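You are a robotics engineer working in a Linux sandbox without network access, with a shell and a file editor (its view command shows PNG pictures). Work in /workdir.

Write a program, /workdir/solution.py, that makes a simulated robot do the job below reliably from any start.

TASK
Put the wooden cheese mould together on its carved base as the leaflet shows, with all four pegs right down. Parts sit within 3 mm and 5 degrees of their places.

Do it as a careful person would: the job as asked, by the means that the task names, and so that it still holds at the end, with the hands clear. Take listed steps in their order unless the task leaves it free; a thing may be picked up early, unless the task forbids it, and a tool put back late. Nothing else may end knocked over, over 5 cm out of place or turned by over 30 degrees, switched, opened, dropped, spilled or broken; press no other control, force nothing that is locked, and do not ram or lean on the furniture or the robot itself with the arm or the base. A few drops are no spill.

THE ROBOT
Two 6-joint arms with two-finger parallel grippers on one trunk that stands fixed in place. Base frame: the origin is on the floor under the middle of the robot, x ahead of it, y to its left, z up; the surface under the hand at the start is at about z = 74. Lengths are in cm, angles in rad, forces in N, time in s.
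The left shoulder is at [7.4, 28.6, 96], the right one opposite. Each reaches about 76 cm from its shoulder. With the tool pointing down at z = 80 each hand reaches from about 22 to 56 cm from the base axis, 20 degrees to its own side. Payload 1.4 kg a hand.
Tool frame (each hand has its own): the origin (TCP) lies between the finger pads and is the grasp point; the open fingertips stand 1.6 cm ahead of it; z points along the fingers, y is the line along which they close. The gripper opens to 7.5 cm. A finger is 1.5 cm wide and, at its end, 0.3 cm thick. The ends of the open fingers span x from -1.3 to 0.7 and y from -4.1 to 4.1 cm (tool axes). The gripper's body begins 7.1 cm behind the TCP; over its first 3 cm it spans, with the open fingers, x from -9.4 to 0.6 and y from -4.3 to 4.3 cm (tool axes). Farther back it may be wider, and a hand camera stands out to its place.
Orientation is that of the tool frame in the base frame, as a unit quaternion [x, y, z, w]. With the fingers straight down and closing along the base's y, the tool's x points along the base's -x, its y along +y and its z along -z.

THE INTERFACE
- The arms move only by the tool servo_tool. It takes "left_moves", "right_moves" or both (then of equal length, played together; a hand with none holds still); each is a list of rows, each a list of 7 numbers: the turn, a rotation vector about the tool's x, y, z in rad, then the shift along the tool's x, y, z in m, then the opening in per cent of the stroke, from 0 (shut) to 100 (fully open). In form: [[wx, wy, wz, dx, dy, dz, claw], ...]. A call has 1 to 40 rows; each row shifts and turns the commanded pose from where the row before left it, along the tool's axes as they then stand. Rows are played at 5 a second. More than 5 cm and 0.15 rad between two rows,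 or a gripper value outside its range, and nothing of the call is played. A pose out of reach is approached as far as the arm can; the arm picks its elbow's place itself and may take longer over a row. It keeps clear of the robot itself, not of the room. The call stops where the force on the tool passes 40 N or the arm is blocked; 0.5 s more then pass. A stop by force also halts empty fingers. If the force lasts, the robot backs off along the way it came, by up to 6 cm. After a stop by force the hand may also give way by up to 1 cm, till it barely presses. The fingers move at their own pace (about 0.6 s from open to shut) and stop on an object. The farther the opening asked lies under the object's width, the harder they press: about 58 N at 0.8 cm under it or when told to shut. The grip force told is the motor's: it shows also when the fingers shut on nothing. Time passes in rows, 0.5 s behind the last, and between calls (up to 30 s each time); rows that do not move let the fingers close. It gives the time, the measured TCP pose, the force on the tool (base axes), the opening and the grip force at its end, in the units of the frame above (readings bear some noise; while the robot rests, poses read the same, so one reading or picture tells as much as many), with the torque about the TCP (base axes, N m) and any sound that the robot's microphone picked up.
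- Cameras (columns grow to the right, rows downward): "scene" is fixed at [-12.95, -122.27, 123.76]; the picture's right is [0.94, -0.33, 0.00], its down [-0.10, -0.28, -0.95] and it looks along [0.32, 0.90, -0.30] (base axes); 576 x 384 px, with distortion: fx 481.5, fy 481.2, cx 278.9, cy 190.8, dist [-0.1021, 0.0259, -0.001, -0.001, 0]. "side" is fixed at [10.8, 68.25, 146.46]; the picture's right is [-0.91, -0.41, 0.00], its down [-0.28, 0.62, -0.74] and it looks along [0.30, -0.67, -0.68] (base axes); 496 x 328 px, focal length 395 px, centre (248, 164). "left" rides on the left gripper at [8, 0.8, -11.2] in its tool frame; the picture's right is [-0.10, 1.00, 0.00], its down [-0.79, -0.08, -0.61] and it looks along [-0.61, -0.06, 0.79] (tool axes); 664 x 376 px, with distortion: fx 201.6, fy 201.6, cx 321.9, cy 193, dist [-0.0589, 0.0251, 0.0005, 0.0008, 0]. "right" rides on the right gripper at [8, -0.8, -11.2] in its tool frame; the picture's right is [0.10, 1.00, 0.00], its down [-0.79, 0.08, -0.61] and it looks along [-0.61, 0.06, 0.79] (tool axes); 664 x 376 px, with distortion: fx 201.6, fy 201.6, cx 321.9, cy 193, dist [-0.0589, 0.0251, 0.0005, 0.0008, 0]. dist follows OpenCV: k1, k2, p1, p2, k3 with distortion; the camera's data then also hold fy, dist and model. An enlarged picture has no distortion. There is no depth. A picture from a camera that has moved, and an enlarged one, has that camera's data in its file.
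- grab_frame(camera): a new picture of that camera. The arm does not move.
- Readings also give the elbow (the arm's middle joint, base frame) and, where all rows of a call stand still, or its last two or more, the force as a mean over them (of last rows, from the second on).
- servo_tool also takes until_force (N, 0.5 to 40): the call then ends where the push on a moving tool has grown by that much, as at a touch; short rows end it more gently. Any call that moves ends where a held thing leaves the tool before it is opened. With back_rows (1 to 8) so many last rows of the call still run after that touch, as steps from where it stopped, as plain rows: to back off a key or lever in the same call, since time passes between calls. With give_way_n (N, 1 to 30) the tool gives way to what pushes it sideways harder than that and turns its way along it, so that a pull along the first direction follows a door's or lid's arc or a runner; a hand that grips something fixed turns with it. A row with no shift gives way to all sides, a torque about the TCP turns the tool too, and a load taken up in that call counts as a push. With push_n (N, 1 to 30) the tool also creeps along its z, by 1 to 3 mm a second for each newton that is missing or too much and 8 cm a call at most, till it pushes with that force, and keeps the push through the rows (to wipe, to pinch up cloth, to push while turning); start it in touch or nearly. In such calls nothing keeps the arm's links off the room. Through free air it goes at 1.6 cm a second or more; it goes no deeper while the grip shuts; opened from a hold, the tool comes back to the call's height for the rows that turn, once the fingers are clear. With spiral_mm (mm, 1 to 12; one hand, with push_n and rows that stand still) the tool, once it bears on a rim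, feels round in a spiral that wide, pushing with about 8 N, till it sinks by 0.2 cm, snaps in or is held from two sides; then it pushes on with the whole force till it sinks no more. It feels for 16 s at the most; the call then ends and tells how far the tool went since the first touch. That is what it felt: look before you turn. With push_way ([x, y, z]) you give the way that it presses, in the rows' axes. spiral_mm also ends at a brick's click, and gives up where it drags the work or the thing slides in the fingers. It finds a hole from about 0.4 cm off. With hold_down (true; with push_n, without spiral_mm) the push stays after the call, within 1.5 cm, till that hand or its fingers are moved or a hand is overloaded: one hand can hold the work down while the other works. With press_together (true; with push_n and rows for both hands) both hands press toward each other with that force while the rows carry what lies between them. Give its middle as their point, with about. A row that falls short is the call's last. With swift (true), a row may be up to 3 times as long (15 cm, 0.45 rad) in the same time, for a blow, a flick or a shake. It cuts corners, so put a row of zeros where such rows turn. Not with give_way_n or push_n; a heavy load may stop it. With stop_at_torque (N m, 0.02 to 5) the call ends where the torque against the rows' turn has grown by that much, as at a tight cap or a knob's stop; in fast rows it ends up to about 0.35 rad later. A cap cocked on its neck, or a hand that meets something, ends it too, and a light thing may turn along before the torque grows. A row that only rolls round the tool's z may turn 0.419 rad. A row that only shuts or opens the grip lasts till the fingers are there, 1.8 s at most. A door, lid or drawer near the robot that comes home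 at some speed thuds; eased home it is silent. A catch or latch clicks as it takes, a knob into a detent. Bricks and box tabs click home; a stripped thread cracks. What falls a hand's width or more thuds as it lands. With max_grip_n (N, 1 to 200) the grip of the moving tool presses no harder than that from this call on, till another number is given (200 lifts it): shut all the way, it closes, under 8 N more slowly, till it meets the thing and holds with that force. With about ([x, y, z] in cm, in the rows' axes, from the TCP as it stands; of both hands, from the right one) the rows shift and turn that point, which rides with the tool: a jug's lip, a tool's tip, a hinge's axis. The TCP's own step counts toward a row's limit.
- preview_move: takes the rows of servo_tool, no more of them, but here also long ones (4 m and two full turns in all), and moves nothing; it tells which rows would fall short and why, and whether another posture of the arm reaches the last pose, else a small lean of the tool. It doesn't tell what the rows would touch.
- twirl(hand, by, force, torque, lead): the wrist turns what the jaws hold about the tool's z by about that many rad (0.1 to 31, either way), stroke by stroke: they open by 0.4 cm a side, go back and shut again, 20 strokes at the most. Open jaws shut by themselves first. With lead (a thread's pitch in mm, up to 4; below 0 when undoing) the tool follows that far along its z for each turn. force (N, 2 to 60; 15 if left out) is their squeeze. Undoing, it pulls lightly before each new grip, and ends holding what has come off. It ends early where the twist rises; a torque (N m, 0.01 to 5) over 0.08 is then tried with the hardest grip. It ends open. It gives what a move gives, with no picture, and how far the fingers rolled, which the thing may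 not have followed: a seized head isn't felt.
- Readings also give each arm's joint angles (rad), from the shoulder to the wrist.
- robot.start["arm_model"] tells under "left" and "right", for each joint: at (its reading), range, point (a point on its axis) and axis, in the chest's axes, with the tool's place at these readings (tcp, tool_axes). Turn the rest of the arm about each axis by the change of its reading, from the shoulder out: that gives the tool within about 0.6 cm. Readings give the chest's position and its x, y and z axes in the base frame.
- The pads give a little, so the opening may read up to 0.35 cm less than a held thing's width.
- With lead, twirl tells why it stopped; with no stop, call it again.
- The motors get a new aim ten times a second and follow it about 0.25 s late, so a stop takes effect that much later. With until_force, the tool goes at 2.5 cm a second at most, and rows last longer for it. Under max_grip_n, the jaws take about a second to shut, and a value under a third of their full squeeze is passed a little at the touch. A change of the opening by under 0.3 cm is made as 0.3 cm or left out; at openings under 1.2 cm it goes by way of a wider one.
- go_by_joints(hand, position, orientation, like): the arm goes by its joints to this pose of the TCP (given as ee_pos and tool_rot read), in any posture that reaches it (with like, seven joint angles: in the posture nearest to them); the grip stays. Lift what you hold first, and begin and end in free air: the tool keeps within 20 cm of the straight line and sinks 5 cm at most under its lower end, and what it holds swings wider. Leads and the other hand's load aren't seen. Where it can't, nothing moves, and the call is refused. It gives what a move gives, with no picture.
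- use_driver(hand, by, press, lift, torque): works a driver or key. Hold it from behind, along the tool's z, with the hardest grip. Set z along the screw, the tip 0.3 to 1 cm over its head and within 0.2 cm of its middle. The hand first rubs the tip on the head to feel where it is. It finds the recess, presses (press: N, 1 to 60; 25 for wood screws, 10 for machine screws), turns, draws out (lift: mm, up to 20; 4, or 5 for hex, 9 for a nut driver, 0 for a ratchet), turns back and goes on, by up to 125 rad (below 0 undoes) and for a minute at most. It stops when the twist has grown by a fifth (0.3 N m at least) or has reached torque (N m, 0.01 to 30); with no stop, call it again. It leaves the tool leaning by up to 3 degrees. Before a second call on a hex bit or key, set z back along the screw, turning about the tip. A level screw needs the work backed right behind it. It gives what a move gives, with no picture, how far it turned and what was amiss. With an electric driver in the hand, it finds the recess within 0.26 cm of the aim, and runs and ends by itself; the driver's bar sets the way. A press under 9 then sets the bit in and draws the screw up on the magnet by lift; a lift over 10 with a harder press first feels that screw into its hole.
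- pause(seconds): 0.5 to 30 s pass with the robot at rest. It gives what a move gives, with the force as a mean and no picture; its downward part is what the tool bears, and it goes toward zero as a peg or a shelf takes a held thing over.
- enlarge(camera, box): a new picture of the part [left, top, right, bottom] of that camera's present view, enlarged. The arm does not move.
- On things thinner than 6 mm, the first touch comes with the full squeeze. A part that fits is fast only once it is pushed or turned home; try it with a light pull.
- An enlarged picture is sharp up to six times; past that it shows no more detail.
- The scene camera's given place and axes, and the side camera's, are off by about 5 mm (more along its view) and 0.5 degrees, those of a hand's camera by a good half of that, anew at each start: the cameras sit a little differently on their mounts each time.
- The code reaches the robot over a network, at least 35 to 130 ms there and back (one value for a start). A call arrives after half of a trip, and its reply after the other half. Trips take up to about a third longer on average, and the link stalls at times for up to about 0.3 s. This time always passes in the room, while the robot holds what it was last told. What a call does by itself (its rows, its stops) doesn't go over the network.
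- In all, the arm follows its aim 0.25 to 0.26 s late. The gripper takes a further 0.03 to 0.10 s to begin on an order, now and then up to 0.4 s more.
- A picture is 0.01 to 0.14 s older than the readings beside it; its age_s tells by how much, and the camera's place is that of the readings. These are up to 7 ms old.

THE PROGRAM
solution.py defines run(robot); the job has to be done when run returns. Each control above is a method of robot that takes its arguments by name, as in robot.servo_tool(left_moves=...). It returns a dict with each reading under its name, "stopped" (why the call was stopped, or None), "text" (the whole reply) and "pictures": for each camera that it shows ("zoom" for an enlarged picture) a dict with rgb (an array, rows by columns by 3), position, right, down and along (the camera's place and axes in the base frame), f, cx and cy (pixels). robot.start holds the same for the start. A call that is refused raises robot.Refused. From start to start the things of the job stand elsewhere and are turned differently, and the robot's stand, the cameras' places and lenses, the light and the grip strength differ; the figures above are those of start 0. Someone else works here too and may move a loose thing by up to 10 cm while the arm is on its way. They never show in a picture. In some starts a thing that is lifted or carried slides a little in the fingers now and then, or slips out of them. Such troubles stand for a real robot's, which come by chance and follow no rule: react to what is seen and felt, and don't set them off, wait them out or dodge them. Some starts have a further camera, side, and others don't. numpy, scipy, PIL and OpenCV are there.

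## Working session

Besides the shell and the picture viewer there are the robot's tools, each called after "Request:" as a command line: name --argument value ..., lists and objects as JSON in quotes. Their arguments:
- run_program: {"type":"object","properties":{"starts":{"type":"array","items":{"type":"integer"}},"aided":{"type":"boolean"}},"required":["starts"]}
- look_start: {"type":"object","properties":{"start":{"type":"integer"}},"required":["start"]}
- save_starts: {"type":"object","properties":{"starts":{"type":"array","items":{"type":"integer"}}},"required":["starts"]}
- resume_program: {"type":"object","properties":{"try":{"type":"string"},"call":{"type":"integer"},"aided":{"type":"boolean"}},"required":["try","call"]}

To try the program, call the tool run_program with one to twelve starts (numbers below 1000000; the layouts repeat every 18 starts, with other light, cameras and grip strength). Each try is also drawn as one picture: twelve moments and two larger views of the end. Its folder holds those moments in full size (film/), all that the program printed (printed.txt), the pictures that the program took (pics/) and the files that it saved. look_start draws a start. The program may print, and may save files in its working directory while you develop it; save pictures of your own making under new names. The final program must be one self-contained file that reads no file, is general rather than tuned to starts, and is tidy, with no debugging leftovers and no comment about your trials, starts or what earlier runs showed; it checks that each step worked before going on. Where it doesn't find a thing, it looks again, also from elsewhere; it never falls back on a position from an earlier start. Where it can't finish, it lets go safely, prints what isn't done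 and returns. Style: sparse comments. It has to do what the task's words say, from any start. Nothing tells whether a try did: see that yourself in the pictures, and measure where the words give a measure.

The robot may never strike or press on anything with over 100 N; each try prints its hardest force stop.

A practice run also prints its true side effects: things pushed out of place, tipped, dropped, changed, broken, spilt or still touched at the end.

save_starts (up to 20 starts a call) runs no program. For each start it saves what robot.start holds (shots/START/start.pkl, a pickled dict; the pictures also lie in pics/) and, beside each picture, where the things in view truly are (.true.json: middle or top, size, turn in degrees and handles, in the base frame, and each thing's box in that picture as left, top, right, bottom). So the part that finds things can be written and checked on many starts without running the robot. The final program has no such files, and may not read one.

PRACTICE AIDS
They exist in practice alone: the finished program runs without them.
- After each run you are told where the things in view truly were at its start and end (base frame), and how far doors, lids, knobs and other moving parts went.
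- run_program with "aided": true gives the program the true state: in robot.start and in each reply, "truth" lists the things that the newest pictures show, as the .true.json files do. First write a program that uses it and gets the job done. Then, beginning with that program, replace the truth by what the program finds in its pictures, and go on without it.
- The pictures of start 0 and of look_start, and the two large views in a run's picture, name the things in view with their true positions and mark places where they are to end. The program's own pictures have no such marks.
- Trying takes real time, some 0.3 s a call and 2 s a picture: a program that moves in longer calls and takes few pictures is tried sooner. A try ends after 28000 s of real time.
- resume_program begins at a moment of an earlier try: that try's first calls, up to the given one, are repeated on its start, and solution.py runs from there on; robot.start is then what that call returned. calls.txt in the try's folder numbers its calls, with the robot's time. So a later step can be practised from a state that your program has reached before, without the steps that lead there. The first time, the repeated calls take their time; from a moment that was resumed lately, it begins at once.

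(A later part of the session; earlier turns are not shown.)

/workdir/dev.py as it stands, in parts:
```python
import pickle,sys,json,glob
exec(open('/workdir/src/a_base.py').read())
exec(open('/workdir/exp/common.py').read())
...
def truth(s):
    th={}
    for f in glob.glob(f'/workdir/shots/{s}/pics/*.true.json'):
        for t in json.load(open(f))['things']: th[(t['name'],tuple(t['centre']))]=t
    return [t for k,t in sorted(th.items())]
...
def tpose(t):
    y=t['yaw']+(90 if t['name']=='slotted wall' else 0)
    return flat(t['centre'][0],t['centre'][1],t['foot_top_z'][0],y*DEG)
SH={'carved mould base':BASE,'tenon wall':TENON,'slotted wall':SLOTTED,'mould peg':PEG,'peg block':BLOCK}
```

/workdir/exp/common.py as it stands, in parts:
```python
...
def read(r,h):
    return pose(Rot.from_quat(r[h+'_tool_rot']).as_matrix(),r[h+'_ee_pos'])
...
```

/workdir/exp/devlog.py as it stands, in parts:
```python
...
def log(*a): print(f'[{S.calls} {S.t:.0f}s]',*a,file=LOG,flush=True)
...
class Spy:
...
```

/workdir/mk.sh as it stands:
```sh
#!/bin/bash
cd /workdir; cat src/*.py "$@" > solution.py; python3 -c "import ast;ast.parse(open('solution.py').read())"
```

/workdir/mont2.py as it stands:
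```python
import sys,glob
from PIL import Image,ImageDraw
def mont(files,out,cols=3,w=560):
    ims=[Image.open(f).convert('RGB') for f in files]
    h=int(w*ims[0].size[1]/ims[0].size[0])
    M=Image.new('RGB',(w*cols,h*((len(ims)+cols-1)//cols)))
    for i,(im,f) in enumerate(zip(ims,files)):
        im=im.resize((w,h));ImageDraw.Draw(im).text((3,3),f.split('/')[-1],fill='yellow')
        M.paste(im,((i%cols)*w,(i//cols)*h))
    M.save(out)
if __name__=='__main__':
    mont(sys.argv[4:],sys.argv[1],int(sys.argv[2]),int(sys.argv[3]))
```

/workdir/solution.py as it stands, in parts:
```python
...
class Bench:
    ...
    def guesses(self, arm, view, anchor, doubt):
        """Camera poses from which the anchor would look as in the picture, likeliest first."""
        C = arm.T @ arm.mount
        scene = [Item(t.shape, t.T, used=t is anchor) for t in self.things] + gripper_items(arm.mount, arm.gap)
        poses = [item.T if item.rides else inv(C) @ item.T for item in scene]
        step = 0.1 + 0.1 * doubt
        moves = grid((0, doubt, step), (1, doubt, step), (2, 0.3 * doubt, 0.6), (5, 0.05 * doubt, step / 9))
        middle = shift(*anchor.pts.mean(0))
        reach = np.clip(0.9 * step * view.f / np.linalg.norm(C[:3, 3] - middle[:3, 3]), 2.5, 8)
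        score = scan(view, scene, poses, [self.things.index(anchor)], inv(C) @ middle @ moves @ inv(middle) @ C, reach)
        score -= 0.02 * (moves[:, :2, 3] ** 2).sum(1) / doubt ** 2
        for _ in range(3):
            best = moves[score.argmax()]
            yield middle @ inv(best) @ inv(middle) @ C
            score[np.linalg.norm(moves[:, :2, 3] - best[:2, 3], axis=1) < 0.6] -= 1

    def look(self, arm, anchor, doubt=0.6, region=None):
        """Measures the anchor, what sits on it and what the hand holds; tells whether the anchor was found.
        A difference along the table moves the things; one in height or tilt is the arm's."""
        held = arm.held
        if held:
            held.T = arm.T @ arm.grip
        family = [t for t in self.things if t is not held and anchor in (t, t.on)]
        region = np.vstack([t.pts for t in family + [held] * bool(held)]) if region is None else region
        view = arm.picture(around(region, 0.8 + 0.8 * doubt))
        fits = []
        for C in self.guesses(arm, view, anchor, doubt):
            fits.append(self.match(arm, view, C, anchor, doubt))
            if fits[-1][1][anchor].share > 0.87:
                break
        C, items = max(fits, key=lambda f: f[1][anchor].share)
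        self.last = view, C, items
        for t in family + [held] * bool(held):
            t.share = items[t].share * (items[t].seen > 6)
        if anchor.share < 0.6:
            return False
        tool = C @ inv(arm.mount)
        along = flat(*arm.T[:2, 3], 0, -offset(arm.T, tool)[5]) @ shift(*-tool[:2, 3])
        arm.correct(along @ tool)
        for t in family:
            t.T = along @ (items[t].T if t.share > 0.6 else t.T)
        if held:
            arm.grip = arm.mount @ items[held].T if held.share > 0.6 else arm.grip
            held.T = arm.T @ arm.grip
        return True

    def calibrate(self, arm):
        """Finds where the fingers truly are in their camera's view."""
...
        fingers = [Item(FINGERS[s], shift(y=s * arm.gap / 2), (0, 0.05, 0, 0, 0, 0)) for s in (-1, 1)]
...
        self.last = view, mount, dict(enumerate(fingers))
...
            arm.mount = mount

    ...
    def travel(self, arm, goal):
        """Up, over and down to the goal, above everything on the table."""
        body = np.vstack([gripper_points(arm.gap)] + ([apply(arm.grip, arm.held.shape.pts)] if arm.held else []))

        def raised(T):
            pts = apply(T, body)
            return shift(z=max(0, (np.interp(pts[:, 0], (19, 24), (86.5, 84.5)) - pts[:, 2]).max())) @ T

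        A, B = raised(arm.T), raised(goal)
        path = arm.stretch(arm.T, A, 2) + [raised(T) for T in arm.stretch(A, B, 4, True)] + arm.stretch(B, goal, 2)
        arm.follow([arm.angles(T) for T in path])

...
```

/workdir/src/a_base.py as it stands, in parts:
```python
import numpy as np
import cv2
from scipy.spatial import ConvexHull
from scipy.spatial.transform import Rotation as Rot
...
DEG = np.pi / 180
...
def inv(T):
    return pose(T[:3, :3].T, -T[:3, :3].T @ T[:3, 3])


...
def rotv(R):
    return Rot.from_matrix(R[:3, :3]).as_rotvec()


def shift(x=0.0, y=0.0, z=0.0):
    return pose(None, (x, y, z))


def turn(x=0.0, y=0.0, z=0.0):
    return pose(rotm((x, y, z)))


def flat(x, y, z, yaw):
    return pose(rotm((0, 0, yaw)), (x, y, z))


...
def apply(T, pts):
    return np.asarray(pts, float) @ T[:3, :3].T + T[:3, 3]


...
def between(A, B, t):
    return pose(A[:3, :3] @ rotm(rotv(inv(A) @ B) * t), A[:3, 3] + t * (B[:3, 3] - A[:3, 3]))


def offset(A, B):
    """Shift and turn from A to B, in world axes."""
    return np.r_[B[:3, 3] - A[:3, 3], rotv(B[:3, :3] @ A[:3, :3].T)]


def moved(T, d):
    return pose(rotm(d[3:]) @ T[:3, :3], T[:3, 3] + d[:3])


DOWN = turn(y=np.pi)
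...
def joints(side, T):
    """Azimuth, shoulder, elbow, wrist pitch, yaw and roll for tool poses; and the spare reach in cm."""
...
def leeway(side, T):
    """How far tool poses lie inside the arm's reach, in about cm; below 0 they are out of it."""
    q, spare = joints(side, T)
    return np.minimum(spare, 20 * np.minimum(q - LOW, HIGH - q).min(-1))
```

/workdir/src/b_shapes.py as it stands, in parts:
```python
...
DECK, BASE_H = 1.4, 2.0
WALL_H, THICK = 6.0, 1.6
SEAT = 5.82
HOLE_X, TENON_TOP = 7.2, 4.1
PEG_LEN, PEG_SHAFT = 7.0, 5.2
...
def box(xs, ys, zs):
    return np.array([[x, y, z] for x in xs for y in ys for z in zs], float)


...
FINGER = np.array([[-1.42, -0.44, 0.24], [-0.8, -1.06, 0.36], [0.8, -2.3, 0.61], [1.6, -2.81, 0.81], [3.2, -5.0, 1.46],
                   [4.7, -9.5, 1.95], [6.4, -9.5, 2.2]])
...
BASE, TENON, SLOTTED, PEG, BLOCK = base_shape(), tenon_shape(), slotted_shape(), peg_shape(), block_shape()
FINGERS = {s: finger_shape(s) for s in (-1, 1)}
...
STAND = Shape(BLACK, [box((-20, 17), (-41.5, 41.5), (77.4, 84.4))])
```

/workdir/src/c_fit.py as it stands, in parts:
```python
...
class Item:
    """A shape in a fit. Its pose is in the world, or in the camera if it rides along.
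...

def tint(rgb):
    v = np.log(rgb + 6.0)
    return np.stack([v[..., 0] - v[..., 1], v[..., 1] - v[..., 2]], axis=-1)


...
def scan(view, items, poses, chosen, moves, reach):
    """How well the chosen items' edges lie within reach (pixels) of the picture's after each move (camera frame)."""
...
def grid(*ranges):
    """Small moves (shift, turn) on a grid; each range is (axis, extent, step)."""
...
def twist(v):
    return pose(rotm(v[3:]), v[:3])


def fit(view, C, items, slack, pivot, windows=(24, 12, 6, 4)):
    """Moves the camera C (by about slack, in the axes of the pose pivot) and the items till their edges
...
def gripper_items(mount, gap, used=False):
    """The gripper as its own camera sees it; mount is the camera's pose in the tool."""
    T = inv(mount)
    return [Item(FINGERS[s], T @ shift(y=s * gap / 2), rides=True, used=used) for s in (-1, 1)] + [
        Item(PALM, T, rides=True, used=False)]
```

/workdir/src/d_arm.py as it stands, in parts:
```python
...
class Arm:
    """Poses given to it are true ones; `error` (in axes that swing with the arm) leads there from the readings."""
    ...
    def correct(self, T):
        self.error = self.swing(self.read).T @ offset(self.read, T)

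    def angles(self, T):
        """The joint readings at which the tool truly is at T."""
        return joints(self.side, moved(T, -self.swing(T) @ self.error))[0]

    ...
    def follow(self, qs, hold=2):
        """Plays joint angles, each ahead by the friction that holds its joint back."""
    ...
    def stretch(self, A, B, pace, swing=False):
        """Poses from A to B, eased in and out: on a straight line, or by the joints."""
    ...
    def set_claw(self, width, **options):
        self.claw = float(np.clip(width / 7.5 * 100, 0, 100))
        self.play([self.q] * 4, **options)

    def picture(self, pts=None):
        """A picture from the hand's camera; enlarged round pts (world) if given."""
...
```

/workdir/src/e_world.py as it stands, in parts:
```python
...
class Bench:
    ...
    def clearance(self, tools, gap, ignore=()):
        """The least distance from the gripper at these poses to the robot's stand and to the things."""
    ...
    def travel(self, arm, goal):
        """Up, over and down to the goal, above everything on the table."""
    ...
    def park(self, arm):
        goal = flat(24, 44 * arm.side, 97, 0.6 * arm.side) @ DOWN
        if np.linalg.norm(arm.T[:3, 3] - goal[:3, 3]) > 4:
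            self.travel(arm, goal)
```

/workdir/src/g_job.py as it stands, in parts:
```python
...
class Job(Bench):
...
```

```bash
cd /workdir && grep -A7 "look#5 \|look#11 \|look#13 " runs/023_start0/log.txt | cut -c1-130; python3 mont2.py v/a.png 2 664 runs/023_start0/fit005.jpg runs/023_start0/fit011.jpg runs/023_start0/fit007.jpg runs/023_start0/fit013.jpg
```

```text
[18 699s] look#5 right carved mould base 0.91 [ 41.89  -7.57 173.59] err [-0.24] [1.82 1.99] f 289 -> True
[18 699s]             tenon 0.92 [-0.33  5.77  1.46 -0.03 -0.19  0.23]
[18 699s]             slott 0.98 [  5.85  -0.16   1.29   0.10  -0.07 -90.19]
[18 699s]             tenon 0.88 [ -0.09  -5.76   1.47   0.23  -0.35 179.67]
[18 699s]             slott 0.98 [ -6.21  -0.10   1.40   0.12   0.29 -88.55]
[18 699s]        HELD mould 0.99 [-7.80  5.54  5.14 -2.14 -2.91  0.88] grip [0.08 0.08 7.15]
[19 699s] [([48.7, -14.4, 82.5], 5)]
[21 701s] F 0 [1.8, 1.1, 5.4] [0.05, 0.09, 0.05] [-7.21 -0.38  3.63 -1.44 -1.01  0.65] [([48.7, -14.4, 82.5], 3)]
--
[55 736s] look#11 right carved mould base 0.97 [ 42.09  -7.15 172.90] err [-0.53] [1.91 0.91] f 205 -> True
[55 736s]             tenon 0.95 [-0.29  5.88  1.36 -0.45 -0.25  0.71]
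[55 736s]             slott 1.00 [  5.93  -0.12   1.23   0.30   0.21 -89.63]
[55 736s]             tenon 0.91 [ -0.06  -5.80   1.46   0.60  -1.27 179.49]
[55 736s]             slott 0.96 [ -6.22  -0.09   1.40  -0.82   0.05 -88.99]
[55 736s]        HELD mould 0.99 [ -7.40  -5.94   4.67   0.30   2.90 178.38] grip [-0.23 -0.21  7.03]
[56 736s] [([49.8, -2.8, 82.1], 4)]
[58 738s] F 0 [1.7, 1.2, 4.2] [0.05, 0.07, 0.03] [ 7.23  0.43  2.93  0.80  2.17 -0.94] [([49.8, -2.9, 82.1], 2)]
--
[81 763s] look#13 right carved mould base 0.92 [ 42.15  -7.15 172.78] err [-0.57] [1.92 0.56] f 205 -> True
[81 763s]             tenon 0.96 [-0.38  5.85  1.35 -0.45 -0.12  0.70]
[81 763s]             slott 0.96 [  5.88  -0.12   1.23   0.27   0.16 -89.46]
[81 763s]             tenon 0.91 [ -0.02  -5.80   1.45   0.51  -1.40 179.72]
[81 763s]             slott 0.83 [ -6.06  -0.10   1.42  -0.56  -0.31 -88.51]
[81 763s]             mould 0.70 [-8.38  5.37  2.13 -4.56  6.15  0.09]
[81 763s]             mould 0.99 [ -7.36  -6.17   2.15   2.65   1.03 178.02]
[82 763s] [([49.6, -2.8, 79.7], 3)]
```

View /workdir/v/a.png

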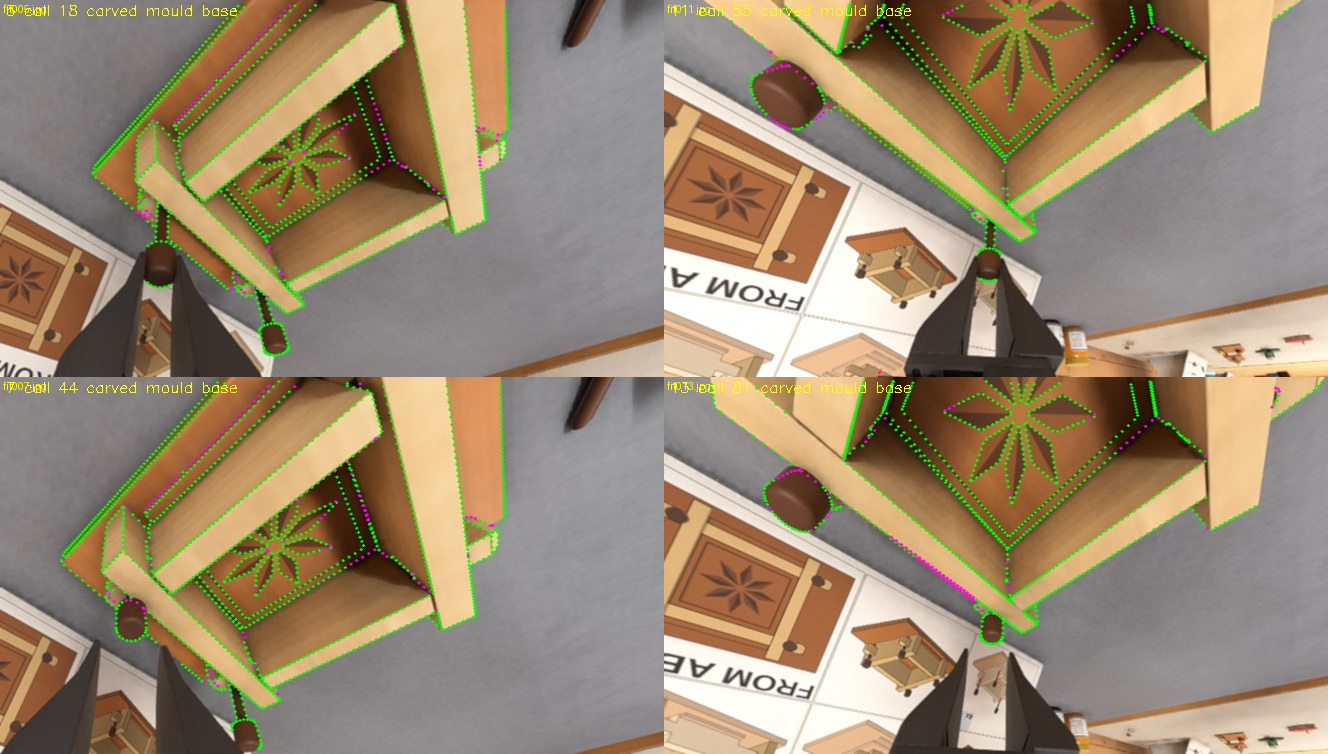

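```bash
cd /workdir && cat > exp/e15.py <<'E'
import re
def run(robot):
    r=Spy(robot);job=Job(r)
    arm=job.arms[0]
    def row(A,B,claw):
        s=inv(A)@B;return [*map(float,rotv(s)),*map(float,s[:3,3]/100),claw]
    first=True
    for gap in (7.5,2.6):
        arm.claw=gap/.075;job.travel(arm,flat(32,20,86,0)@DOWN);arm.set_claw(gap)
        for y,z,yaw,lean,tilt in ((20,79.5,90,0,0),(20,79.5,-90,0,0),(20,81,-90,0,0),(20,79.5,-90,15,0),(20,79.5,-90,30,0),(20,81,-90,30,0),(20,79.5,-90,0,20),(20,79.5,-60,0,0),(20,79.5,-30,0,0),(5,81.5,0,0,0),(5,81.5,0,0,-15),(5,81.5,0,0,15),(-10,81.5,0,0,0),(-10,81.5,-45,0,10),(-10,81.5,-90,0,10)):
            def P(x): return shift(x,y,z)@turn(y=lean*DEG)@turn(z=yaw*DEG)@DOWN@turn(y=-tilt*DEG)
            xs=np.arange(26,16,-0.3);Ts=[arm.command,P(31)]+[P(x) for x in xs]
            p=r.preview_move(left_moves=[row(a,b,arm.claw) for a,b in zip(Ts,Ts[1:])])
            if first: log(p['text'][:900],list(p));first=False
            m=re.search(r'[Rr]ows? (\d+)',p['text'])
            x=xs[max(int(m.group(1))-3,0)] if m else 0
            log(gap,(y,z,yaw,lean,tilt),'last ok x %.1f'%x,'my clearance %.1f'%job.clearance(P(x),gap),'open %.1f'%job.clearance(P(x),7.5),'lee %.1f'%leeway(1,P(x)),p['text'][:130].replace('\n',' '))
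E
./mk.sh exp/devlog.py exp/e15.py
```

```text
(no output)
```

Request:
run_program --starts '[2]' --aided true

```text
start 2: the program ran to its end; ended at 9 s after 34 calls; force stops 0; side effects: none; picture: runs/024_start2/film.png
truly, at the start (base frame, cm): carved mould base middle [57.3, 6.7, 75.0], turned 6.0 degrees; tenon wall middle [47.2, 29.8, 77.0], turned 80.0 degrees; slotted wall middle [61.6, 24.2, 77.0], turned 67.0 degrees; tenon wall middle [37.6, -24.1, 77.0], turned 103.0 degrees; slotted wall middle [51.0, -22.2, 77.0], turned 100.0 degrees; mould peg middle [36.5, 19.1, 78.0], turned -88.0 degrees; mould peg middle [36.7, 15.1, 78.0], turned -88.0 degrees; mould peg middle [36.8, 11.1, 78.0], turned -88.0 degrees; mould peg middle [36.9, 7.1, 78.0], turned -88.0 degrees; peg block middle [36.7, 13.1, 75.6], turned -88.0 degrees
truly, at the end (base frame, cm): carved mould base middle [57.3, 6.7, 75.0], turned 6.0 degrees; tenon wall middle [47.2, 29.8, 77.0], turned 80.0 degrees; slotted wall middle [61.6, 24.2, 77.0], turned 67.0 degrees; tenon wall middle [37.6, -24.1, 77.0], turned 103.0 degrees; slotted wall middle [51.0, -22.2, 77.0], turned 100.0 degrees; mould peg middle [36.5, 19.1, 78.0], turned -88.0 degrees; mould peg middle [36.7, 15.1, 78.0], turned -88.0 degrees; mould peg middle [36.8, 11.1, 78.0], turned -88.0 degrees; mould peg middle [36.9, 7.1, 78.0], turned -88.0 degrees; peg block middle [36.7, 13.1, 75.6], turned -88.0 degrees
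```

```bash
cd /workdir && head -5 runs/024_start2/log.txt | cut -c1-900; tail -n +6 runs/024_start2/log.txt | cut -c1-170
```

```text
[2 4s]    claw 7.5 7.5
[3 4s] left hand would fall short: row 14, 15, 16, 17, 18, 19, 20, 21, 22, 23, 24, 25, 26, 27, 28, 29, 30, 31, 32, 33, 34, 35 (row 14: the arm would meet the robot's body; short by 0.3 cm and 0.0 rad; no clear posture reaches the last pose from here) ['stopped', 'text', 'left hand would fall short', 'truth', 'pictures']
[3 4s] 7.5 (20, 79.5, 90, 0, 0) last ok x 22.7 my clearance 0.1 open 0.1 lee 3.3 left hand would fall short: row 14, 15, 16, 17, 18, 19, 20, 21, 22, 23, 24, 25, 26, 27, 28, 29, 30, 31, 32, 33, 34, 35 (row 14: th
[4 4s] 7.5 (20, 79.5, -90, 0, 0) last ok x 22.7 my clearance 0.1 open 0.1 lee 10.5 left hand would fall short: row 14, 15, 16, 17, 18, 19, 20, 21, 22, 23, 24, 25, 26, 27, 28, 29, 30, 31, 32, 33, 34, 35 (row 14: th
[5 4s] 7.5 (20, 81, -90, 0, 0) last ok x 22.1 my clearance 0.0 open 0.0 lee 10.6 left hand would fall short: row 16, 17, 18, 19, 20, 21, 22, 23, 24, 25, 26, 27, 28, 29, 30, 31, 32, 33, 34, 35 (row 16: the arm wo
[6 4s] 7.5 (20, 79.5, -90, 15, 0) last ok x 20.9 my clearance -0.4 open -0.4 lee 13.1 left hand would fall short: row 20, 21, 22, 23, 24, 25, 26, 27, 28, 29, 30, 31, 32, 
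[7 4s] 7.5 (20, 79.5, -90, 30, 0) last ok x 20.6 my clearance -0.7 open -0.7 lee 12.1 left hand would fall short: row 21, 22, 23, 24, 25, 26, 27, 28, 29, 30, 31, 32, 33, 
[8 4s] 7.5 (20, 81, -90, 30, 0) last ok x 20.6 my clearance -0.7 open -0.7 lee 11.0 left hand would fall short: row 21, 22, 23, 24, 25, 26, 27, 28, 29, 30, 31, 32, 33, 34
[9 4s] 7.5 (20, 79.5, -90, 0, 20) last ok x 22.7 my clearance -0.0 open -0.0 lee 7.1 left hand would fall short: row 14, 15, 16, 17, 18, 19, 20, 21, 22, 23, 24, 25, 26, 2
[10 4s] 7.5 (20, 79.5, -60, 0, 0) last ok x 22.1 my clearance -0.1 open -0.1 lee 11.2 left hand would fall short: row 16, 17, 18, 19, 20, 21, 22, 23, 24, 25, 26, 27, 28, 
[11 4s] 7.5 (20, 79.5, -30, 0, 0) last ok x 20.0 my clearance -0.3 open -0.3 lee 10.1 left hand would fall short: row 23, 24, 25, 26, 27, 28, 29, 30, 31, 32, 33, 34, 35 (
[12 4s] 7.5 (5, 81.5, 0, 0, 0) last ok x 17.0 my clearance -0.6 open -0.6 lee 17.2 left hand would fall short: row 33, 34, 35 (row 33: the arm would meet the robot's body
[13 4s] 7.5 (5, 81.5, 0, 0, -15) last ok x 17.3 my clearance -0.7 open -0.7 lee 14.5 left hand would fall short: row 32, 33, 34, 35 (row 32: the arm would meet the robot'
[14 4s] 7.5 (5, 81.5, 0, 0, 15) last ok x 18.2 my clearance -0.0 open -0.0 lee 15.3 left hand would fall short: row 29, 30, 31, 32, 33, 34, 35 (row 29: the arm would meet
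[15 4s] 7.5 (-10, 81.5, 0, 0, 0) last ok x 26.0 my clearance 7.7 open 7.7 lee 5.8 left hand would fall short: row 1, 2, 3, 4, 5, 6, 7, 8, 9, 10, 11, 12, 13, 14, 15, 16, 1
[16 4s] 7.5 (-10, 81.5, -45, 0, 10) last ok x 26.0 my clearance 4.3 open 4.3 lee 7.6 left hand would fall short: row 1, 2, 3, 4, 5, 6, 7, 8, 9, 10, 11, 12, 13, 14, 15, 16
[17 4s] 7.5 (-10, 81.5, -90, 0, 10) last ok x 26.0 my clearance 3.6 open 3.6 lee 7.6 left hand would fall short: row 1, 2, 3, 4, 5, 6, 7, 8, 9, 10, 11, 12, 13, 14, 15, 16
[19 8s]    claw 2.6 2.65
[20 8s] 2.6 (20, 79.5, 90, 0, 0) last ok x 20.0 my clearance -0.2 open -1.9 lee 2.2 left hand would fall short: row 23, 24, 25, 26, 27, 28, 29, 30, 31, 32, 33, 34, 35 (ro
[21 8s] 2.6 (20, 79.5, -90, 0, 0) last ok x 20.0 my clearance -0.2 open -1.9 lee 8.9 left hand would fall short: row 23, 24, 25, 26, 27, 28, 29, 30, 31, 32, 33, 34, 35 (r
[22 8s] 2.6 (20, 81, -90, 0, 0) last ok x 19.7 my clearance 0.0 open -1.8 lee 9.3 left hand would fall short: row 24, 25, 26, 27, 28, 29, 30, 31, 32, 33, 34, 35 (row 24: 
[23 8s] 2.6 (20, 79.5, -90, 15, 0) last ok x 18.5 my clearance -0.4 open -2.6 lee 11.5 left hand would fall short: row 28, 29, 30, 31, 32, 33, 34, 35 (row 28: the arm wou
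[24 8s] 2.6 (20, 79.5, -90, 30, 0) last ok x 18.2 my clearance -0.9 open -2.7 lee 13.1 left hand would fall short: row 29, 30, 31, 32, 33, 34, 35 (row 29: the arm would m
[25 8s] 2.6 (20, 81, -90, 30, 0) last ok x 18.5 my clearance -0.6 open -2.8 lee 11.8 left hand would fall short: row 28, 29, 30, 31, 32, 33, 34, 35 (row 28: the arm would
[26 8s] 2.6 (20, 79.5, -90, 0, 20) last ok x 20.0 my clearance -0.2 open -1.9 lee 5.3 left hand would fall short: row 23, 24, 25, 26, 27, 28, 29, 30, 31, 32, 33, 34, 35 (
[27 8s] 2.6 (20, 79.5, -60, 0, 0) last ok x 20.0 my clearance -0.0 open -1.5 lee 9.8 left hand would fall short: row 23, 24, 25, 26, 27, 28, 29, 30, 31, 32, 33, 34, 35 (r
[28 8s] 2.6 (20, 79.5, -30, 0, 0) last ok x 18.8 my clearance -0.3 open -1.4 lee 9.3 left hand would fall short: row 27, 28, 29, 30, 31, 32, 33, 34, 35 (row 27: the arm w
[29 8s] 2.6 (5, 81.5, 0, 0, 0) last ok x 17.0 my clearance -0.6 open -0.6 lee 17.2 left hand would fall short: row 33, 34, 35 (row 33: the arm would meet the robot's body
[30 8s] 2.6 (5, 81.5, 0, 0, -15) last ok x 17.3 my clearance -0.7 open -0.7 lee 14.5 left hand would fall short: row 32, 33, 34, 35 (row 32: the arm would meet the robot'
[31 8s] 2.6 (5, 81.5, 0, 0, 15) last ok x 18.2 my clearance -0.0 open -0.0 lee 15.3 left hand would fall short: row 29, 30, 31, 32, 33, 34, 35 (row 29: the arm would meet
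[32 8s] 2.6 (-10, 81.5, 0, 0, 0) last ok x 26.0 my clearance 7.7 open 7.7 lee 5.8 left hand would fall short: row 1, 2, 3, 4, 5, 6, 7, 8, 9, 10, 11, 12, 13, 14, 15, 16, 1
[33 8s] 2.6 (-10, 81.5, -45, 0, 10) last ok x 26.0 my clearance 5.5 open 4.3 lee 7.6 left hand would fall short: row 1, 2, 3, 4, 5, 6, 7, 8, 9, 10, 11, 12, 13, 14, 15, 16
[34 8s] 2.6 (-10, 81.5, -90, 0, 10) last ok x 26.0 my clearance 5.5 open 3.6 lee 7.6 left hand would fall short: row 1, 2, 3, 4, 5, 6, 7, 8, 9, 10, 11, 12, 13, 14, 15, 16
```

```bash
cd /workdir && cat > exp/e15.py <<'E'
import re
def run(robot):
    r=Spy(robot);job=Job(r)
    arm=job.arms[0]
    def row(A,B,claw):
        s=inv(A)@B;return [*map(float,rotv(s)),*map(float,s[:3,3]/100),claw]
    job.park(job.arms[1])
    gap=2.9
    arm.claw=gap/.075;job.travel(arm,flat(32,10,88,0)@DOWN);arm.set_claw(gap)
    for x,z,yaw,tilt in ((22,81.5,0,0),(22,81.5,-45,0),(22,81.5,-45,20),(25,81.5,-90,10),(25,81.5,-120,10),(22,88,-45,0),(22,94,-45,0),(30,81.5,-45,0),(30,81.5,-90,20),(30,81.5,0,20),(30,88,20,0),(40,81.5,-45,30)):
        def P(y): return shift(x,y,z)@turn(z=yaw*DEG)@DOWN@turn(y=-tilt*DEG)
        ys=np.arange(14,-24,-1.0);Ts=[arm.command,shift(5)@P(14)]+[P(y) for y in ys]
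        p=r.preview_move(left_moves=[row(a,b,arm.claw) for a,b in zip(Ts,Ts[1:])])
        m=re.search(r'[Rr]ows? (\d+)',p['text'])
        y=ys[max(int(m.group(1))-3,0)] if m else -24
        log((x,z,yaw,tilt),'last ok y %.1f'%y,'clear %.1f'%job.clearance(P(y),gap),'lee %.1f'%leeway(1,P(y)),joints(1,P(y))[0]/DEG,p['text'][p['text'].find('('):][:60].replace('\n',' '))
E
./mk.sh exp/devlog.py exp/e15.py
```

```text
(no output)
```

Request:
run_program --starts '[2]' --aided true

```text
start 2: the program ran to its end; ended at 10 s after 15 calls; force stops 0; side effects: none; picture: runs/025_start2/film.png
truly, at the start (base frame, cm): carved mould base middle [57.3, 6.7, 75.0], turned 6.0 degrees; tenon wall middle [47.2, 29.8, 77.0], turned 80.0 degrees; slotted wall middle [61.6, 24.2, 77.0], turned 67.0 degrees; tenon wall middle [37.6, -24.1, 77.0], turned 103.0 degrees; slotted wall middle [51.0, -22.2, 77.0], turned 100.0 degrees; mould peg middle [36.5, 19.1, 78.0], turned -88.0 degrees; mould peg middle [36.7, 15.1, 78.0], turned -88.0 degrees; mould peg middle [36.8, 11.1, 78.0], turned -88.0 degrees; mould peg middle [36.9, 7.1, 78.0], turned -88.0 degrees; peg block middle [36.7, 13.1, 75.6], turned -88.0 degrees
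truly, at the end (base frame, cm): carved mould base middle [57.3, 6.7, 75.0], turned 6.0 degrees; tenon wall middle [47.2, 29.8, 77.0], turned 80.0 degrees; slotted wall middle [61.6, 24.2, 77.0], turned 67.0 degrees; tenon wall middle [37.6, -24.1, 77.0], turned 103.0 degrees; slotted wall middle [51.0, -22.2, 77.0], turned 100.0 degrees; mould peg middle [36.5, 19.1, 78.0], turned -88.0 degrees; mould peg middle [36.7, 15.1, 78.0], turned -88.0 degrees; mould peg middle [36.8, 11.1, 78.0], turned -88.0 degrees; mould peg middle [36.9, 7.1, 78.0], turned -88.0 degrees; peg block middle [36.7, 13.1, 75.6], turned -88.0 degrees
```

```bash
cd /workdir && cut -c1-200 runs/025_start2/log.txt
```

```text
[3 9s]    claw 2.9 2.95
[4 9s] (22, 81.5, 0, 0) last ok y -19.0 clear 4.4 lee -0.3 [-67.40  73.82  25.24  80.94   0.00  67.40] (row 36: joint 4 at its end (1 is at the shoulder); short by
[5 9s] (22, 81.5, -45, 0) last ok y -16.0 clear 2.5 lee 0.0 [-68.74  73.75  25.24  81.01   0.00  23.74] (row 33: joint 4 at its end (1 is at the shoulder); short by
[6 9s] (22, 81.5, -45, 20) last ok y -24.0 clear 1.6 lee -0.0 [-74.27  73.58  25.24  63.56   9.63  27.77] h
[7 9s] (25, 81.5, -90, 10) last ok y -19.0 clear 4.7 lee -0.0 [-69.36  73.30  25.24  72.09  -3.51 -20.35] (row 36: the arm can't take that pose from this posture; sho
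[8 9s] (25, 81.5, -120, 10) last ok y -19.0 clear 3.2 lee 0.0 [-70.01  73.23  25.24  75.07  -7.64 -49.55] (row 36: the arm can't take that pose from this posture; sho
[9 9s] (22, 88, -45, 0) last ok y -14.0 clear 3.9 lee -0.2 [-67.92  66.22  25.24  88.54   0.00  22.92] (row 31: joint 4 at its end (1 is at the shoulder); short by
[10 9s] (22, 94, -45, 0) last ok y -10.0 clear 8.7 lee -0.2 [-66.09  51.02  40.32  88.66   0.00  21.09] (row 27: joint 4 at its end (1 is at the shoulder); short by
[11 9s] (30, 81.5, -45, 0) last ok y -12.0 clear 8.9 lee 0.1 [-58.99  73.73  25.24  81.03   0.00  13.99] (row 29: joint 4 at its end (1 is at the shoulder); short by
[12 9s] (30, 81.5, -90, 20) last ok y -21.0 clear 9.0 lee 0.0 [-64.11  73.59  25.24  63.04  -8.59 -24.52] (row 38: the arm can't take that pose from this posture; sho
[13 9s] (30, 81.5, 0, 20) last ok y -19.0 clear 3.6 lee -0.1 [-65.39  73.31  25.24  72.83  18.12  64.01] (row 36: the arm can't take that pose from this posture; sho
[14 9s] (30, 88, 20, 0) last ok y -14.0 clear 12.0 lee -0.2 [-56.49  66.26  25.24  88.50   0.00  76.49] (row 31: joint 4 at its end (1 is at the shoulder); short by
[15 9s] (40, 81.5, -45, 30) last ok y -21.0 clear 11.4 lee -0.3 [-57.20  74.92  25.24  50.40   6.07  10.61] (row 38: the arm is stretched; short by 1.1 cm and 0.0 rad; 
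```

```bash
cd /workdir && cat > src/e_world.py <<'E'


# ---------------------------------------------------------------- keeping track of things

# Shifts and turns in a thing's own axes: its play in a seat, how much of a measured offset it keeps, its play in the hand.
PLAY = {TENON: (0.4, 0.08, 0.08, 0.015, 0.008, 0.012), SLOTTED: (0.1, 0.4, 0.08, 0.02, 0.008, 0.03),
        PEG: (0.06, 0.06, 0.4, 0.02, 0.02, 0)}
KEEPS = {TENON: (1, 0.5, 0.3, 0.3, 0.3, 0.5), SLOTTED: (0.5, 1, 0.3, 0.3, 0.3, 1), PEG: (0.5, 0.5, 1, 0.5, 0.5, 0)}
IN_HAND = (0.2, 0.1, 0.2, 0.008, 0.04, 0.012)

STRAYS = {TENON: grid((0, 2.5, 0.1), (2, 0.6, 0.3)), SLOTTED: grid((1, 2.5, 0.1), (5, 0.1, 0.025)), PEG: grid((2, 3.5, 0.15))}
SLIPS = grid((0, 1.2, 0.2), (2, 0.8, 0.2), (4, 0.25, 0.025))


class Thing:
    """A thing on the table or, with `on` and `seat` (a pose in that one's frame), on another thing."""

    def __init__(self, shape, T, on=None, seat=None):
        self.shape, self.name, self.T, self.on, self.seat = shape, NAMES[shape], T, on, seat
        self.share = 0.0

    @property
    def pts(self):
        return apply(self.T, self.shape.pts)

    @property
    def stray(self):
        """Shift and turn from its seat."""
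        T = inv(self.on.T @ self.seat) @ self.T
        return np.r_[T[:3, 3], rotv(T)]


def around(pts, margin):
    return (pts[:, None] + box((-margin, margin), (-margin, margin), (-margin / 2, margin / 2))).reshape(-1, 3)


def gripper_points(gap):
    h = np.array([-1.42, -0.4, 0.8, 2, 3.2, 4.7, 6.4])
    back, thick = np.interp(h, FINGER[:, 0], FINGER[:, 1]), np.interp(h, FINGER[:, 0], FINGER[:, 2])
    fingers = [np.c_[0.62 + (back - 0.62) * u, s * (gap / 2 + thick), -h] for u in (0, 0.5, 1) for s in (-1, 1)]
    return np.vstack(fingers + [box((-9.5, -4.4, 0.8), (-4.4, 0, 4.4), (-6.2,)), box((7.3, 10), (-2, 0, 2), (-10.6, -12.5))])


def distance(pts, things):
    """The least distance from each set of points to the things' bounding boxes."""
    least = np.full(pts.shape[:-2], 99.0)
    for t in things:
        local = apply(inv(t.T), pts)
        d = np.maximum(t.shape.pts.min(0) - local, local - t.shape.pts.max(0))
        least = np.minimum(least, (np.linalg.norm(np.maximum(d, 0), axis=-1) + np.minimum(d.max(-1), 0)).min(-1))
    return least


def clearance(tools, gap, things):
    return distance(gripper_points(gap) @ tools[..., :3, :3].swapaxes(-1, -2) + tools[..., None, :3, 3], things)


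ROBOT = Thing(STAND, np.eye(4))


class Bench:
    def __init__(self, robot):
        self.robot = robot
        self.arms = [Arm(robot, 'left'), Arm(robot, 'right')]
        self.things = []

    def all(self, shape, on=...):
        return [t for t in self.things if t.shape is shape and on in (..., t.on)]

    def scene(self, arm, C, anchor):
        """Items for a fit, those of self.things first, and their poses in the camera."""
        items = []
        for t in self.things:
            if t is arm.held:
                items.append(Item(t.shape, inv(arm.mount) @ arm.grip, IN_HAND, rides=True, pivot=inv(arm.grip)[:3, 3]))
            elif t.on is anchor:
                items.append(Item(t.shape, anchor.T @ t.seat @ twist(t.stray * KEEPS[t.shape]), PLAY[t.shape]))
            else:
                items.append(Item(t.shape, t.T, used=t is anchor))
        return items + gripper_items(arm.mount, arm.gap) + [Item(STAND, np.eye(4), used=False)]

    def guesses(self, arm, view, anchor, doubt):
        """Camera poses from which the anchor would look as in the picture, likeliest first."""
        C = arm.T @ arm.mount
        items = self.scene(arm, C, anchor)
        step = 0.1 + 0.1 * doubt
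        moves = grid((0, doubt, step), (1, doubt, step), (2, 0.3 * doubt, 0.6), (5, 0.05 * doubt, step / 9))
        middle = shift(*anchor.pts.mean(0))
        reach = np.clip(0.9 * step * view.f / np.linalg.norm(C[:3, 3] - middle[:3, 3]), 2.5, 10)
        chosen = [k for k, item in enumerate(items) if item.used and not item.rides]
        score = scan(view, items, seen_from(C, items), chosen, inv(C) @ middle @ moves @ inv(middle) @ C, reach)
        score -= 0.02 * (moves[:, :2, 3] ** 2).sum(1) / doubt ** 2
        for _ in range(3):
            best = moves[score.argmax()]
            yield middle @ inv(best) @ inv(middle) @ C
            score[np.linalg.norm(moves[:, :2, 3] - best[:2, 3], axis=1) < 0.6] -= 1

    def match(self, arm, view, C, anchor, doubt):
        """Fits the anchor, what sits on it and what the hand holds; gives the share of edges found, camera and items."""
        items = self.scene(arm, C, anchor)
        slack = (0.5, 0.5, 0.1 + 0.3 * doubt, *[0.005 + 0.01 * doubt] * 2, 0.03)
        windows = (max(10, int(view.f / 45)), 6, 4)
        C = fit(view, C, items, slack, shift(*(C @ inv(arm.mount))[:3, 3]), windows)
        poses, jumped = seen_from(C, items), False
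        for k, (t, item) in enumerate(zip(self.things, items)):
            if item.used and t is not anchor and item.share < 0.9:
                moves = item.pivot @ (SLIPS if item.rides else STRAYS[t.shape]) @ inv(item.pivot)
                score = scan(view, items, poses, [k], poses[k] @ moves @ inv(poses[k]), max(3, view.f / 150))
                if score.max() > score[len(score) // 2] + 0.03:
                    item.T, jumped = item.T @ moves[score.argmax()], True
        if jumped:
            C = fit(view, C, items, slack, shift(*(C @ inv(arm.mount))[:3, 3]), windows)
        fixed = [item for item in items if item.used and not item.rides]
        return sum(item.found for item in fixed) / (sum(item.seen for item in fixed) + 5), C, items

    def look(self, arm, anchor, doubt=0.6, region=None):
        """Measures the anchor, what sits on it and what the hand holds; tells whether the anchor was found.
        A difference along the table moves the things; one in height or tilt is the arm's."""
        held = arm.held
        family = [t for t in self.things if t is not held and anchor in (t, t.on)]
        region = np.vstack([t.pts for t in family]) if region is None else region
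        if held:
            region = np.vstack([region, apply(arm.T @ arm.grip, held.shape.pts)])
        view = arm.picture(around(region, 0.8 + 0.8 * doubt))
        fits = []
        for C in self.guesses(arm, view, anchor, doubt):
            fits.append(self.match(arm, view, C, anchor, doubt))
            if fits[-1][0] > 0.85:
                break
        share, C, items = max(fits, key=lambda f: f[0])
        if share < 0.6:
            return False
        tool = C @ inv(arm.mount)
        along = flat(*arm.T[:2, 3], 0, -offset(arm.T, tool)[5]) @ shift(*-tool[:2, 3])
        arm.correct(along @ tool)
        for t, item in zip(self.things, items):
            if item.used:
                t.share = item.share * (item.seen > 6)
                if t is held:
                    arm.grip = arm.mount @ item.T if t.share > 0.6 else arm.grip
                    t.T = arm.T @ arm.grip
                else:
                    t.T = along @ (item.T if t.share > 0.6 else t.T)
        return True

    def calibrate(self, arm):
        """Finds where the fingers truly are in their camera's view."""
        view = arm.picture(apply(arm.T, box((-4, 1.5), (-5.2, 5.2), (-2, 2.5))))
        fingers = [Item(FINGERS[s], shift(y=s * arm.gap / 2), (0, 0.05, 0, 0, 0, 0)) for s in (-1, 1)]
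        mount = fit(view, arm.mount, fingers, (0.3, 0.3, 0.3, 0.003, 0.003, 0.003), arm.mount, (24, 12, 6, 4))
        if min(f.share for f in fingers) > 0.4:
            arm.mount = mount

    def travel(self, arm, goal):
        """Up, over and down to the goal, above everything on the table."""
        body = np.vstack([gripper_points(arm.gap)] + ([apply(arm.grip, arm.held.shape.pts)] if arm.held else []))
        floor = max([81.5] + [t.pts[:, 2].max() for t in self.things if t is not arm.held]) + 2.8

        def raised(T):
            pts = apply(T, body)
            return shift(z=max(0, (np.interp(pts[:, 0], (18, 22), (max(floor, 86), floor)) - pts[:, 2]).max())) @ T

        A, B = raised(arm.T), raised(goal)
        path = arm.stretch(arm.T, A, 2) + [raised(T) for T in arm.stretch(A, B, 4, True)] + arm.stretch(B, goal, 2)
        arm.follow([arm.angles(T) for T in path])

    def park(self, arm):
        goal = flat(24, 44 * arm.side, 97, 0.6 * arm.side) @ DOWN
        if np.linalg.norm(arm.T[:3, 3] - goal[:3, 3]) > 4:
            self.travel(arm, goal)
E
cat > src/g_plan.py <<'E'


# ---------------------------------------------------------------- planning

def holds(places, tilts):
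    """Tool poses in a part's frame, and the risk in each."""
    ways = [(p, tilt) for p in places for tilt in tilts]
    return (np.array([shift(*p) @ DOWN @ turn(y=-tilt * DEG) @ shift(z=-0.7) for p, tilt in ways]),
            np.array([0.05 * p[0] ** 2 + ((tilt - 5) / 25) ** 2 for p, tilt in ways]))


def spins(n):
    return np.array([turn(z=2 * np.pi * k / n) for k in range(n)])


TILTS = range(-20, 36, 5)
WALL_HOLDS = holds([(x, 0, 4.3) for x in (-3, -1.5, 0, 1.5, 3)], TILTS)
HOLDS = {TENON: WALL_HOLDS, SLOTTED: WALL_HOLDS, PEG: holds([(0, 0, 6.35)], TILTS),
         BASE: holds([(x, s * 7.07, DECK + 0.75) for x in (-3.6, 0, 3.6) for s in (-1, 1)], range(-5, 36, 5))}
SPINS = {TENON: spins(2), SLOTTED: spins(2), PEG: spins(24), BASE: spins(2)}
OPENING = {TENON: 3.2, SLOTTED: 3.2, PEG: 2.9, BASE: 2.0}
# A standing wall may be taken askew: it rights itself between the closing fingers.
SKEWS = np.array([0, -12, 12, -24, 24]) * DEG

SEATS = {TENON: [shift(0, s * SEAT, DECK) for s in (-1, 1)],
         SLOTTED: [flat(s * 5.8, 0, DECK, -s * np.pi / 2) for s in (-1, 1)],
         PEG: [shift(s * HOLE_X, u * SEAT, DECK + WALL_H - PEG_SHAFT) for s in (-1, 1) for u in (-1, 1)]}
APPROACH = {TENON: [shift(), shift(z=2.5)], SLOTTED: [shift(), shift(0, 4.8, 1)], PEG: [shift(z=0.5), shift(z=4.5)]}
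HOPELESS = 40.0


def shortfall(room, enough, least):
    return 5 * (np.maximum(enough - room, 0) / (enough - least)) ** 2 + HOPELESS * (room < least)


def reach_risk(side, tools):
    return shortfall(leeway(side, tools).min(0), 4.0, 0.8)


def crowd_risk(tools, gap, things):
    near = [t for t in things if np.linalg.norm(tools[..., :2, 3] - t.T[:2, 3], axis=-1).min() < 28]
    return shortfall(clearance(tools, gap, near).min(0), 1.0, 0.2)


def stand_risk(tools, gap):
    if tools[..., 0, 3].min() > 33:
        return 0.0
    return shortfall(clearance(tools, gap, [ROBOT]).min(0), 2.2, 0.2)


@functools.lru_cache(None)
def seat_ways(shape, k):
    """Tool poses (step, spin, hold) in the base's frame for filling a seat, and their risk amid the other parts."""
    seat = SEATS[shape][k]
    tools = (seat @ np.array(APPROACH[shape]))[:, None, None] @ SPINS[shape][:, None] @ HOLDS[shape][0]
    stages = list(SEATS)[:list(SEATS).index(shape) + 1]
    others = [Thing(kind, T) for kind in stages for T in SEATS[kind] if T is not seat]
    risk = crowd_risk(tools, OPENING[shape], others) + HOLDS[shape][1]
    if shape is PEG:
        outward = np.sign(seat[0, 3]) * ((tools[1] @ shift(8, 0, -11.2))[..., 0, 3] - seat[0, 3])
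        risk = risk + np.interp(outward, (-3, 0), (2.5, 0))
    return tools, risk


def put_risk(side, base, shape, k, things):
    tools, risk = seat_ways(shape, k)
    tools = base @ tools
    risk = risk + reach_risk(side, tools) + stand_risk(tools, OPENING[shape])
    return risk + crowd_risk(tools, OPENING[shape], things) if things else risk


def pick_ways(side, part, things):
    """Poses in which the fingers may meet the part, and the risk (way, hold) in each."""
    skews = SKEWS[:1] if part.shape in (PEG, BASE) else SKEWS
    poses = np.array([part.T @ shift(z=5) @ turn(x=a) @ shift(z=-5) @ S for a in skews for S in SPINS[part.shape]])
    tools = np.array([poses, poses @ shift(z=3)])[:, :, None] @ HOLDS[part.shape][0]
    gap = OPENING[part.shape]
    risk = reach_risk(side, tools) + stand_risk(tools, gap) + crowd_risk(tools, gap, [t for t in things if t is not part])
    return poses, risk + np.repeat(6 * np.abs(skews), len(SPINS[part.shape]))[:, None]


def matchings(risk):
    """The least total risk of giving each part (row) a seat (column), and that choice of seats."""
    rows = range(len(risk))
    return min((sum(risk[i][k] for i, k in zip(rows, order)), order) for order in itertools.permutations(range(len(risk[0])), len(risk)))


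def footprint(thing):
    (x0, y0, _), (x1, y1, _) = thing.shape.pts.min(0), thing.shape.pts.max(0)
    t = np.linspace(0, 1, 13)
    xs, ys = x0 + t * (x1 - x0), y0 + t * (y1 - y0)
    return apply(thing.T, np.vstack([box(xs, (y0, y1), (1,)), box((x0, x1), ys, (1,))]))


def better_place(things, base):
    """Where to draw the base so that the arms reach every seat: (goal, side, spin, hold), or None to leave it."""
    loose = [t for t in things if t is not base]
    picks = {side: {t: pick_ways(side, t, things)[1].min(0) for t in loose if t.shape in SEATS} for side in (1, -1)}

    def job_risk(T):
        total = 0.0
        for shape, seats in SEATS.items():
            puts = {side: [put_risk(side, T, shape, k, ()).min(0) for k in range(len(seats))] for side in picks}
            total += matchings([[min((picks[side][t] + puts[side][k]).min() for side in picks) for k in range(len(seats))]
                                for t in loose if t.shape is shape])[0]
        return total

    rims = np.vstack([footprint(t) for t in loose if not t.on])
    grabs = {side: pick_ways(side, base, things)[1] + HOLDS[BASE][1] for side in (1, -1)}
    best, choice = job_risk(base.T) - 6, None
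    moves = box(np.arange(-18, 5, 2), np.arange(-12, 13, 2), np.arange(-24, 25, 12) * DEG)
    for effort, (dx, dy, yaw) in sorted((0.3 * np.hypot(*m[:2]) + 4 * abs(m[2]), tuple(m)) for m in moves):
        goal = moved(base.T, np.array([dx, dy, 0, 0, 0, yaw]))
        if effort + 4 > best:
            break
        path = [Thing(BASE, between(base.T, goal, s)) for s in np.linspace(0.15, 1, 7)]
        if distance(rims, path) < 1.5 or path[-1].pts[:, 0].min() < max(rims[:, 0].min(), 23):
            continue
        risk = effort + job_risk(goal)
        if risk < best:
            tools = np.array([t.T for t in path[::3]])[:, None, None] @ SPINS[BASE][:, None] @ HOLDS[BASE][0]
            crowd = crowd_risk(tools, OPENING[BASE], loose) + stand_risk(tools, OPENING[BASE])
            for side, grab in grabs.items():
                both = grab + crowd + reach_risk(side, tools)
                if risk + 0.5 * both.min() < best:
                    spin, hold = np.unravel_index(both.argmin(), both.shape)
                    best, choice = risk + 0.5 * both.min(), (goal, side, SPINS[BASE][spin] @ HOLDS[BASE][0][hold])
    return choice
E
python3 - <<'E'
def sub(p,a,b):
    p='/workdir/'+p;s=open(p).read();assert s.count(a)==1,(p,a,s.count(a));open(p,'w').write(s.replace(a,b))
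sub('src/a_base.py',"import numpy as np\nimport cv2\n","import functools\nimport itertools\n\nimport cv2\nimport numpy as np\n")
s=open('/workdir/src/b_shapes.py').read()
open('/workdir/src/b_shapes.py','w').write(s+"NAMES = {BASE: 'base', TENON: 'tenon wall', SLOTTED: 'slotted wall', PEG: 'peg', BLOCK: 'peg block', STAND: 'stand'}\n")
sub('src/c_fit.py',"def tint(rgb):","def seen_from(C, items):\n    return [item.T if item.rides else inv(C) @ item.T for item in items]\n\n\ndef tint(rgb):")
E
git mv 2>/dev/null; mv src/g_job.py exp/old_job.txt
cat >> dev.py <<'E'
for _f in ('d_arm','e_world','g_plan'): exec(open(f'/workdir/src/{_f}.py').read())
np.set_printoptions(precision=2,suppress=True,linewidth=200)
def things_of(truth):
    th=[Thing(SH[t['name']],tpose(t)) for t in truth if t['name'] in SH]
    block=[t for t in th if t.shape is BLOCK][0]
    for p in th:
        if p.shape is PEG: p.on=block;p.seat=inv(block.T)@p.T
    return th
E
cat > t12.py <<'E'
from dev import *
import time
def risks(th,T):
    o=[]
    for shape,seats in SEATS.items():
        parts=[t for t in th if t.shape is shape]
        R=[[min((pick_ways(s,t,th)[1].min(0)+put_risk(s,T,shape,k,()).min(0)).min() for s in (1,-1)) for k in range(len(seats))] for t in parts]
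        tot,order=matchings(R);o+=[R[i][k] for i,k in enumerate(order)]
    return ' '.join('%4.1f'%v for v in o)
for s in map(int,sys.argv[1:]) if sys.argv[1:] else range(18):
    th=things_of(truth(s));base=[t for t in th if t.shape is BASE][0]
    t0=time.time();c=better_place(th,base)
    print(s,risks(th,base.T),'%.0fs'%(time.time()-t0),end=' ')
    if c: d=offset(base.T,c[0]);print('-> (%d,%d,%.0f)'%(round(d[0]),round(d[1]),d[5]/DEG),c[1],risks(th,c[0]),end='')
    print(flush=True)
E
python3 t12.py
```

```text
0  0.4  0.0  0.4  0.0  1.3  0.1  0.0  0.0 3s 
1  0.2 56.0  4.1  0.2  0.0  0.7  2.1 51.8 4s -> (-6,-6,-12) 1  0.8  0.1  0.5  0.2  0.0  0.2  0.1  2.8
2  1.8  0.5  6.3 112.3  0.1 69.2  1.0  6.7 4s -> (-8,-12,-24) 1  0.0  0.5  2.3  0.8  0.1  5.0  1.0  0.0
3 49.7  0.0  0.0  0.0  1.2  0.0  0.0  0.0 7s 
4 67.8  1.4  1.2  1.5 59.1  4.3  0.6  1.2 4s -> (-4,-2,0) -1  0.7  6.8  0.4  1.5  6.7  0.1  0.7  1.6
5  0.2  4.1  1.6  0.0  1.0  0.0  2.1  0.0 3s 
6  0.3  0.5  0.1 57.9  6.4  0.0  4.1  0.0 3s -> (-8,6,0) -1  0.0  0.0  0.0  1.7  0.6  0.0  0.9  0.0
7  0.2  0.0  2.3  0.0  1.1  4.1  0.0  0.0 3s 
8  0.0  0.0  0.2  0.0  1.7  0.2  0.0  0.0 3s 
9  1.9  0.4 85.1  1.6  0.0  1.0 65.5  4.6 4s -> (0,12,24) 1  2.5  0.0  7.2  3.6  1.2  0.0  1.6  8.3
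10 59.5  1.1  1.6  1.3  1.6 74.1  0.4  2.2 4s -> (-8,2,0) -1  0.0  1.5  0.3  1.3  0.0  2.2  0.0  0.7
11  1.7  0.0  0.1  0.0  0.1  0.1  0.0  0.0 3s 
12  4.2  0.0  0.2  0.8  0.0  1.3  0.0  1.6 2s 
13  7.8  0.3  0.0  0.0  0.0  0.4  0.0  0.0 3s 
14  0.0  0.0  0.0  0.5  0.0  0.0  2.3  0.0 2s 
15  0.0  2.8  1.1  0.0  0.0  0.0  0.7  2.9 2s 
16  0.7  0.0  0.2  0.0  0.0  1.7  0.0  0.0 3s 
17  0.0  6.1  0.3  0.0  0.0  1.3  0.0  1.2 3s 
```

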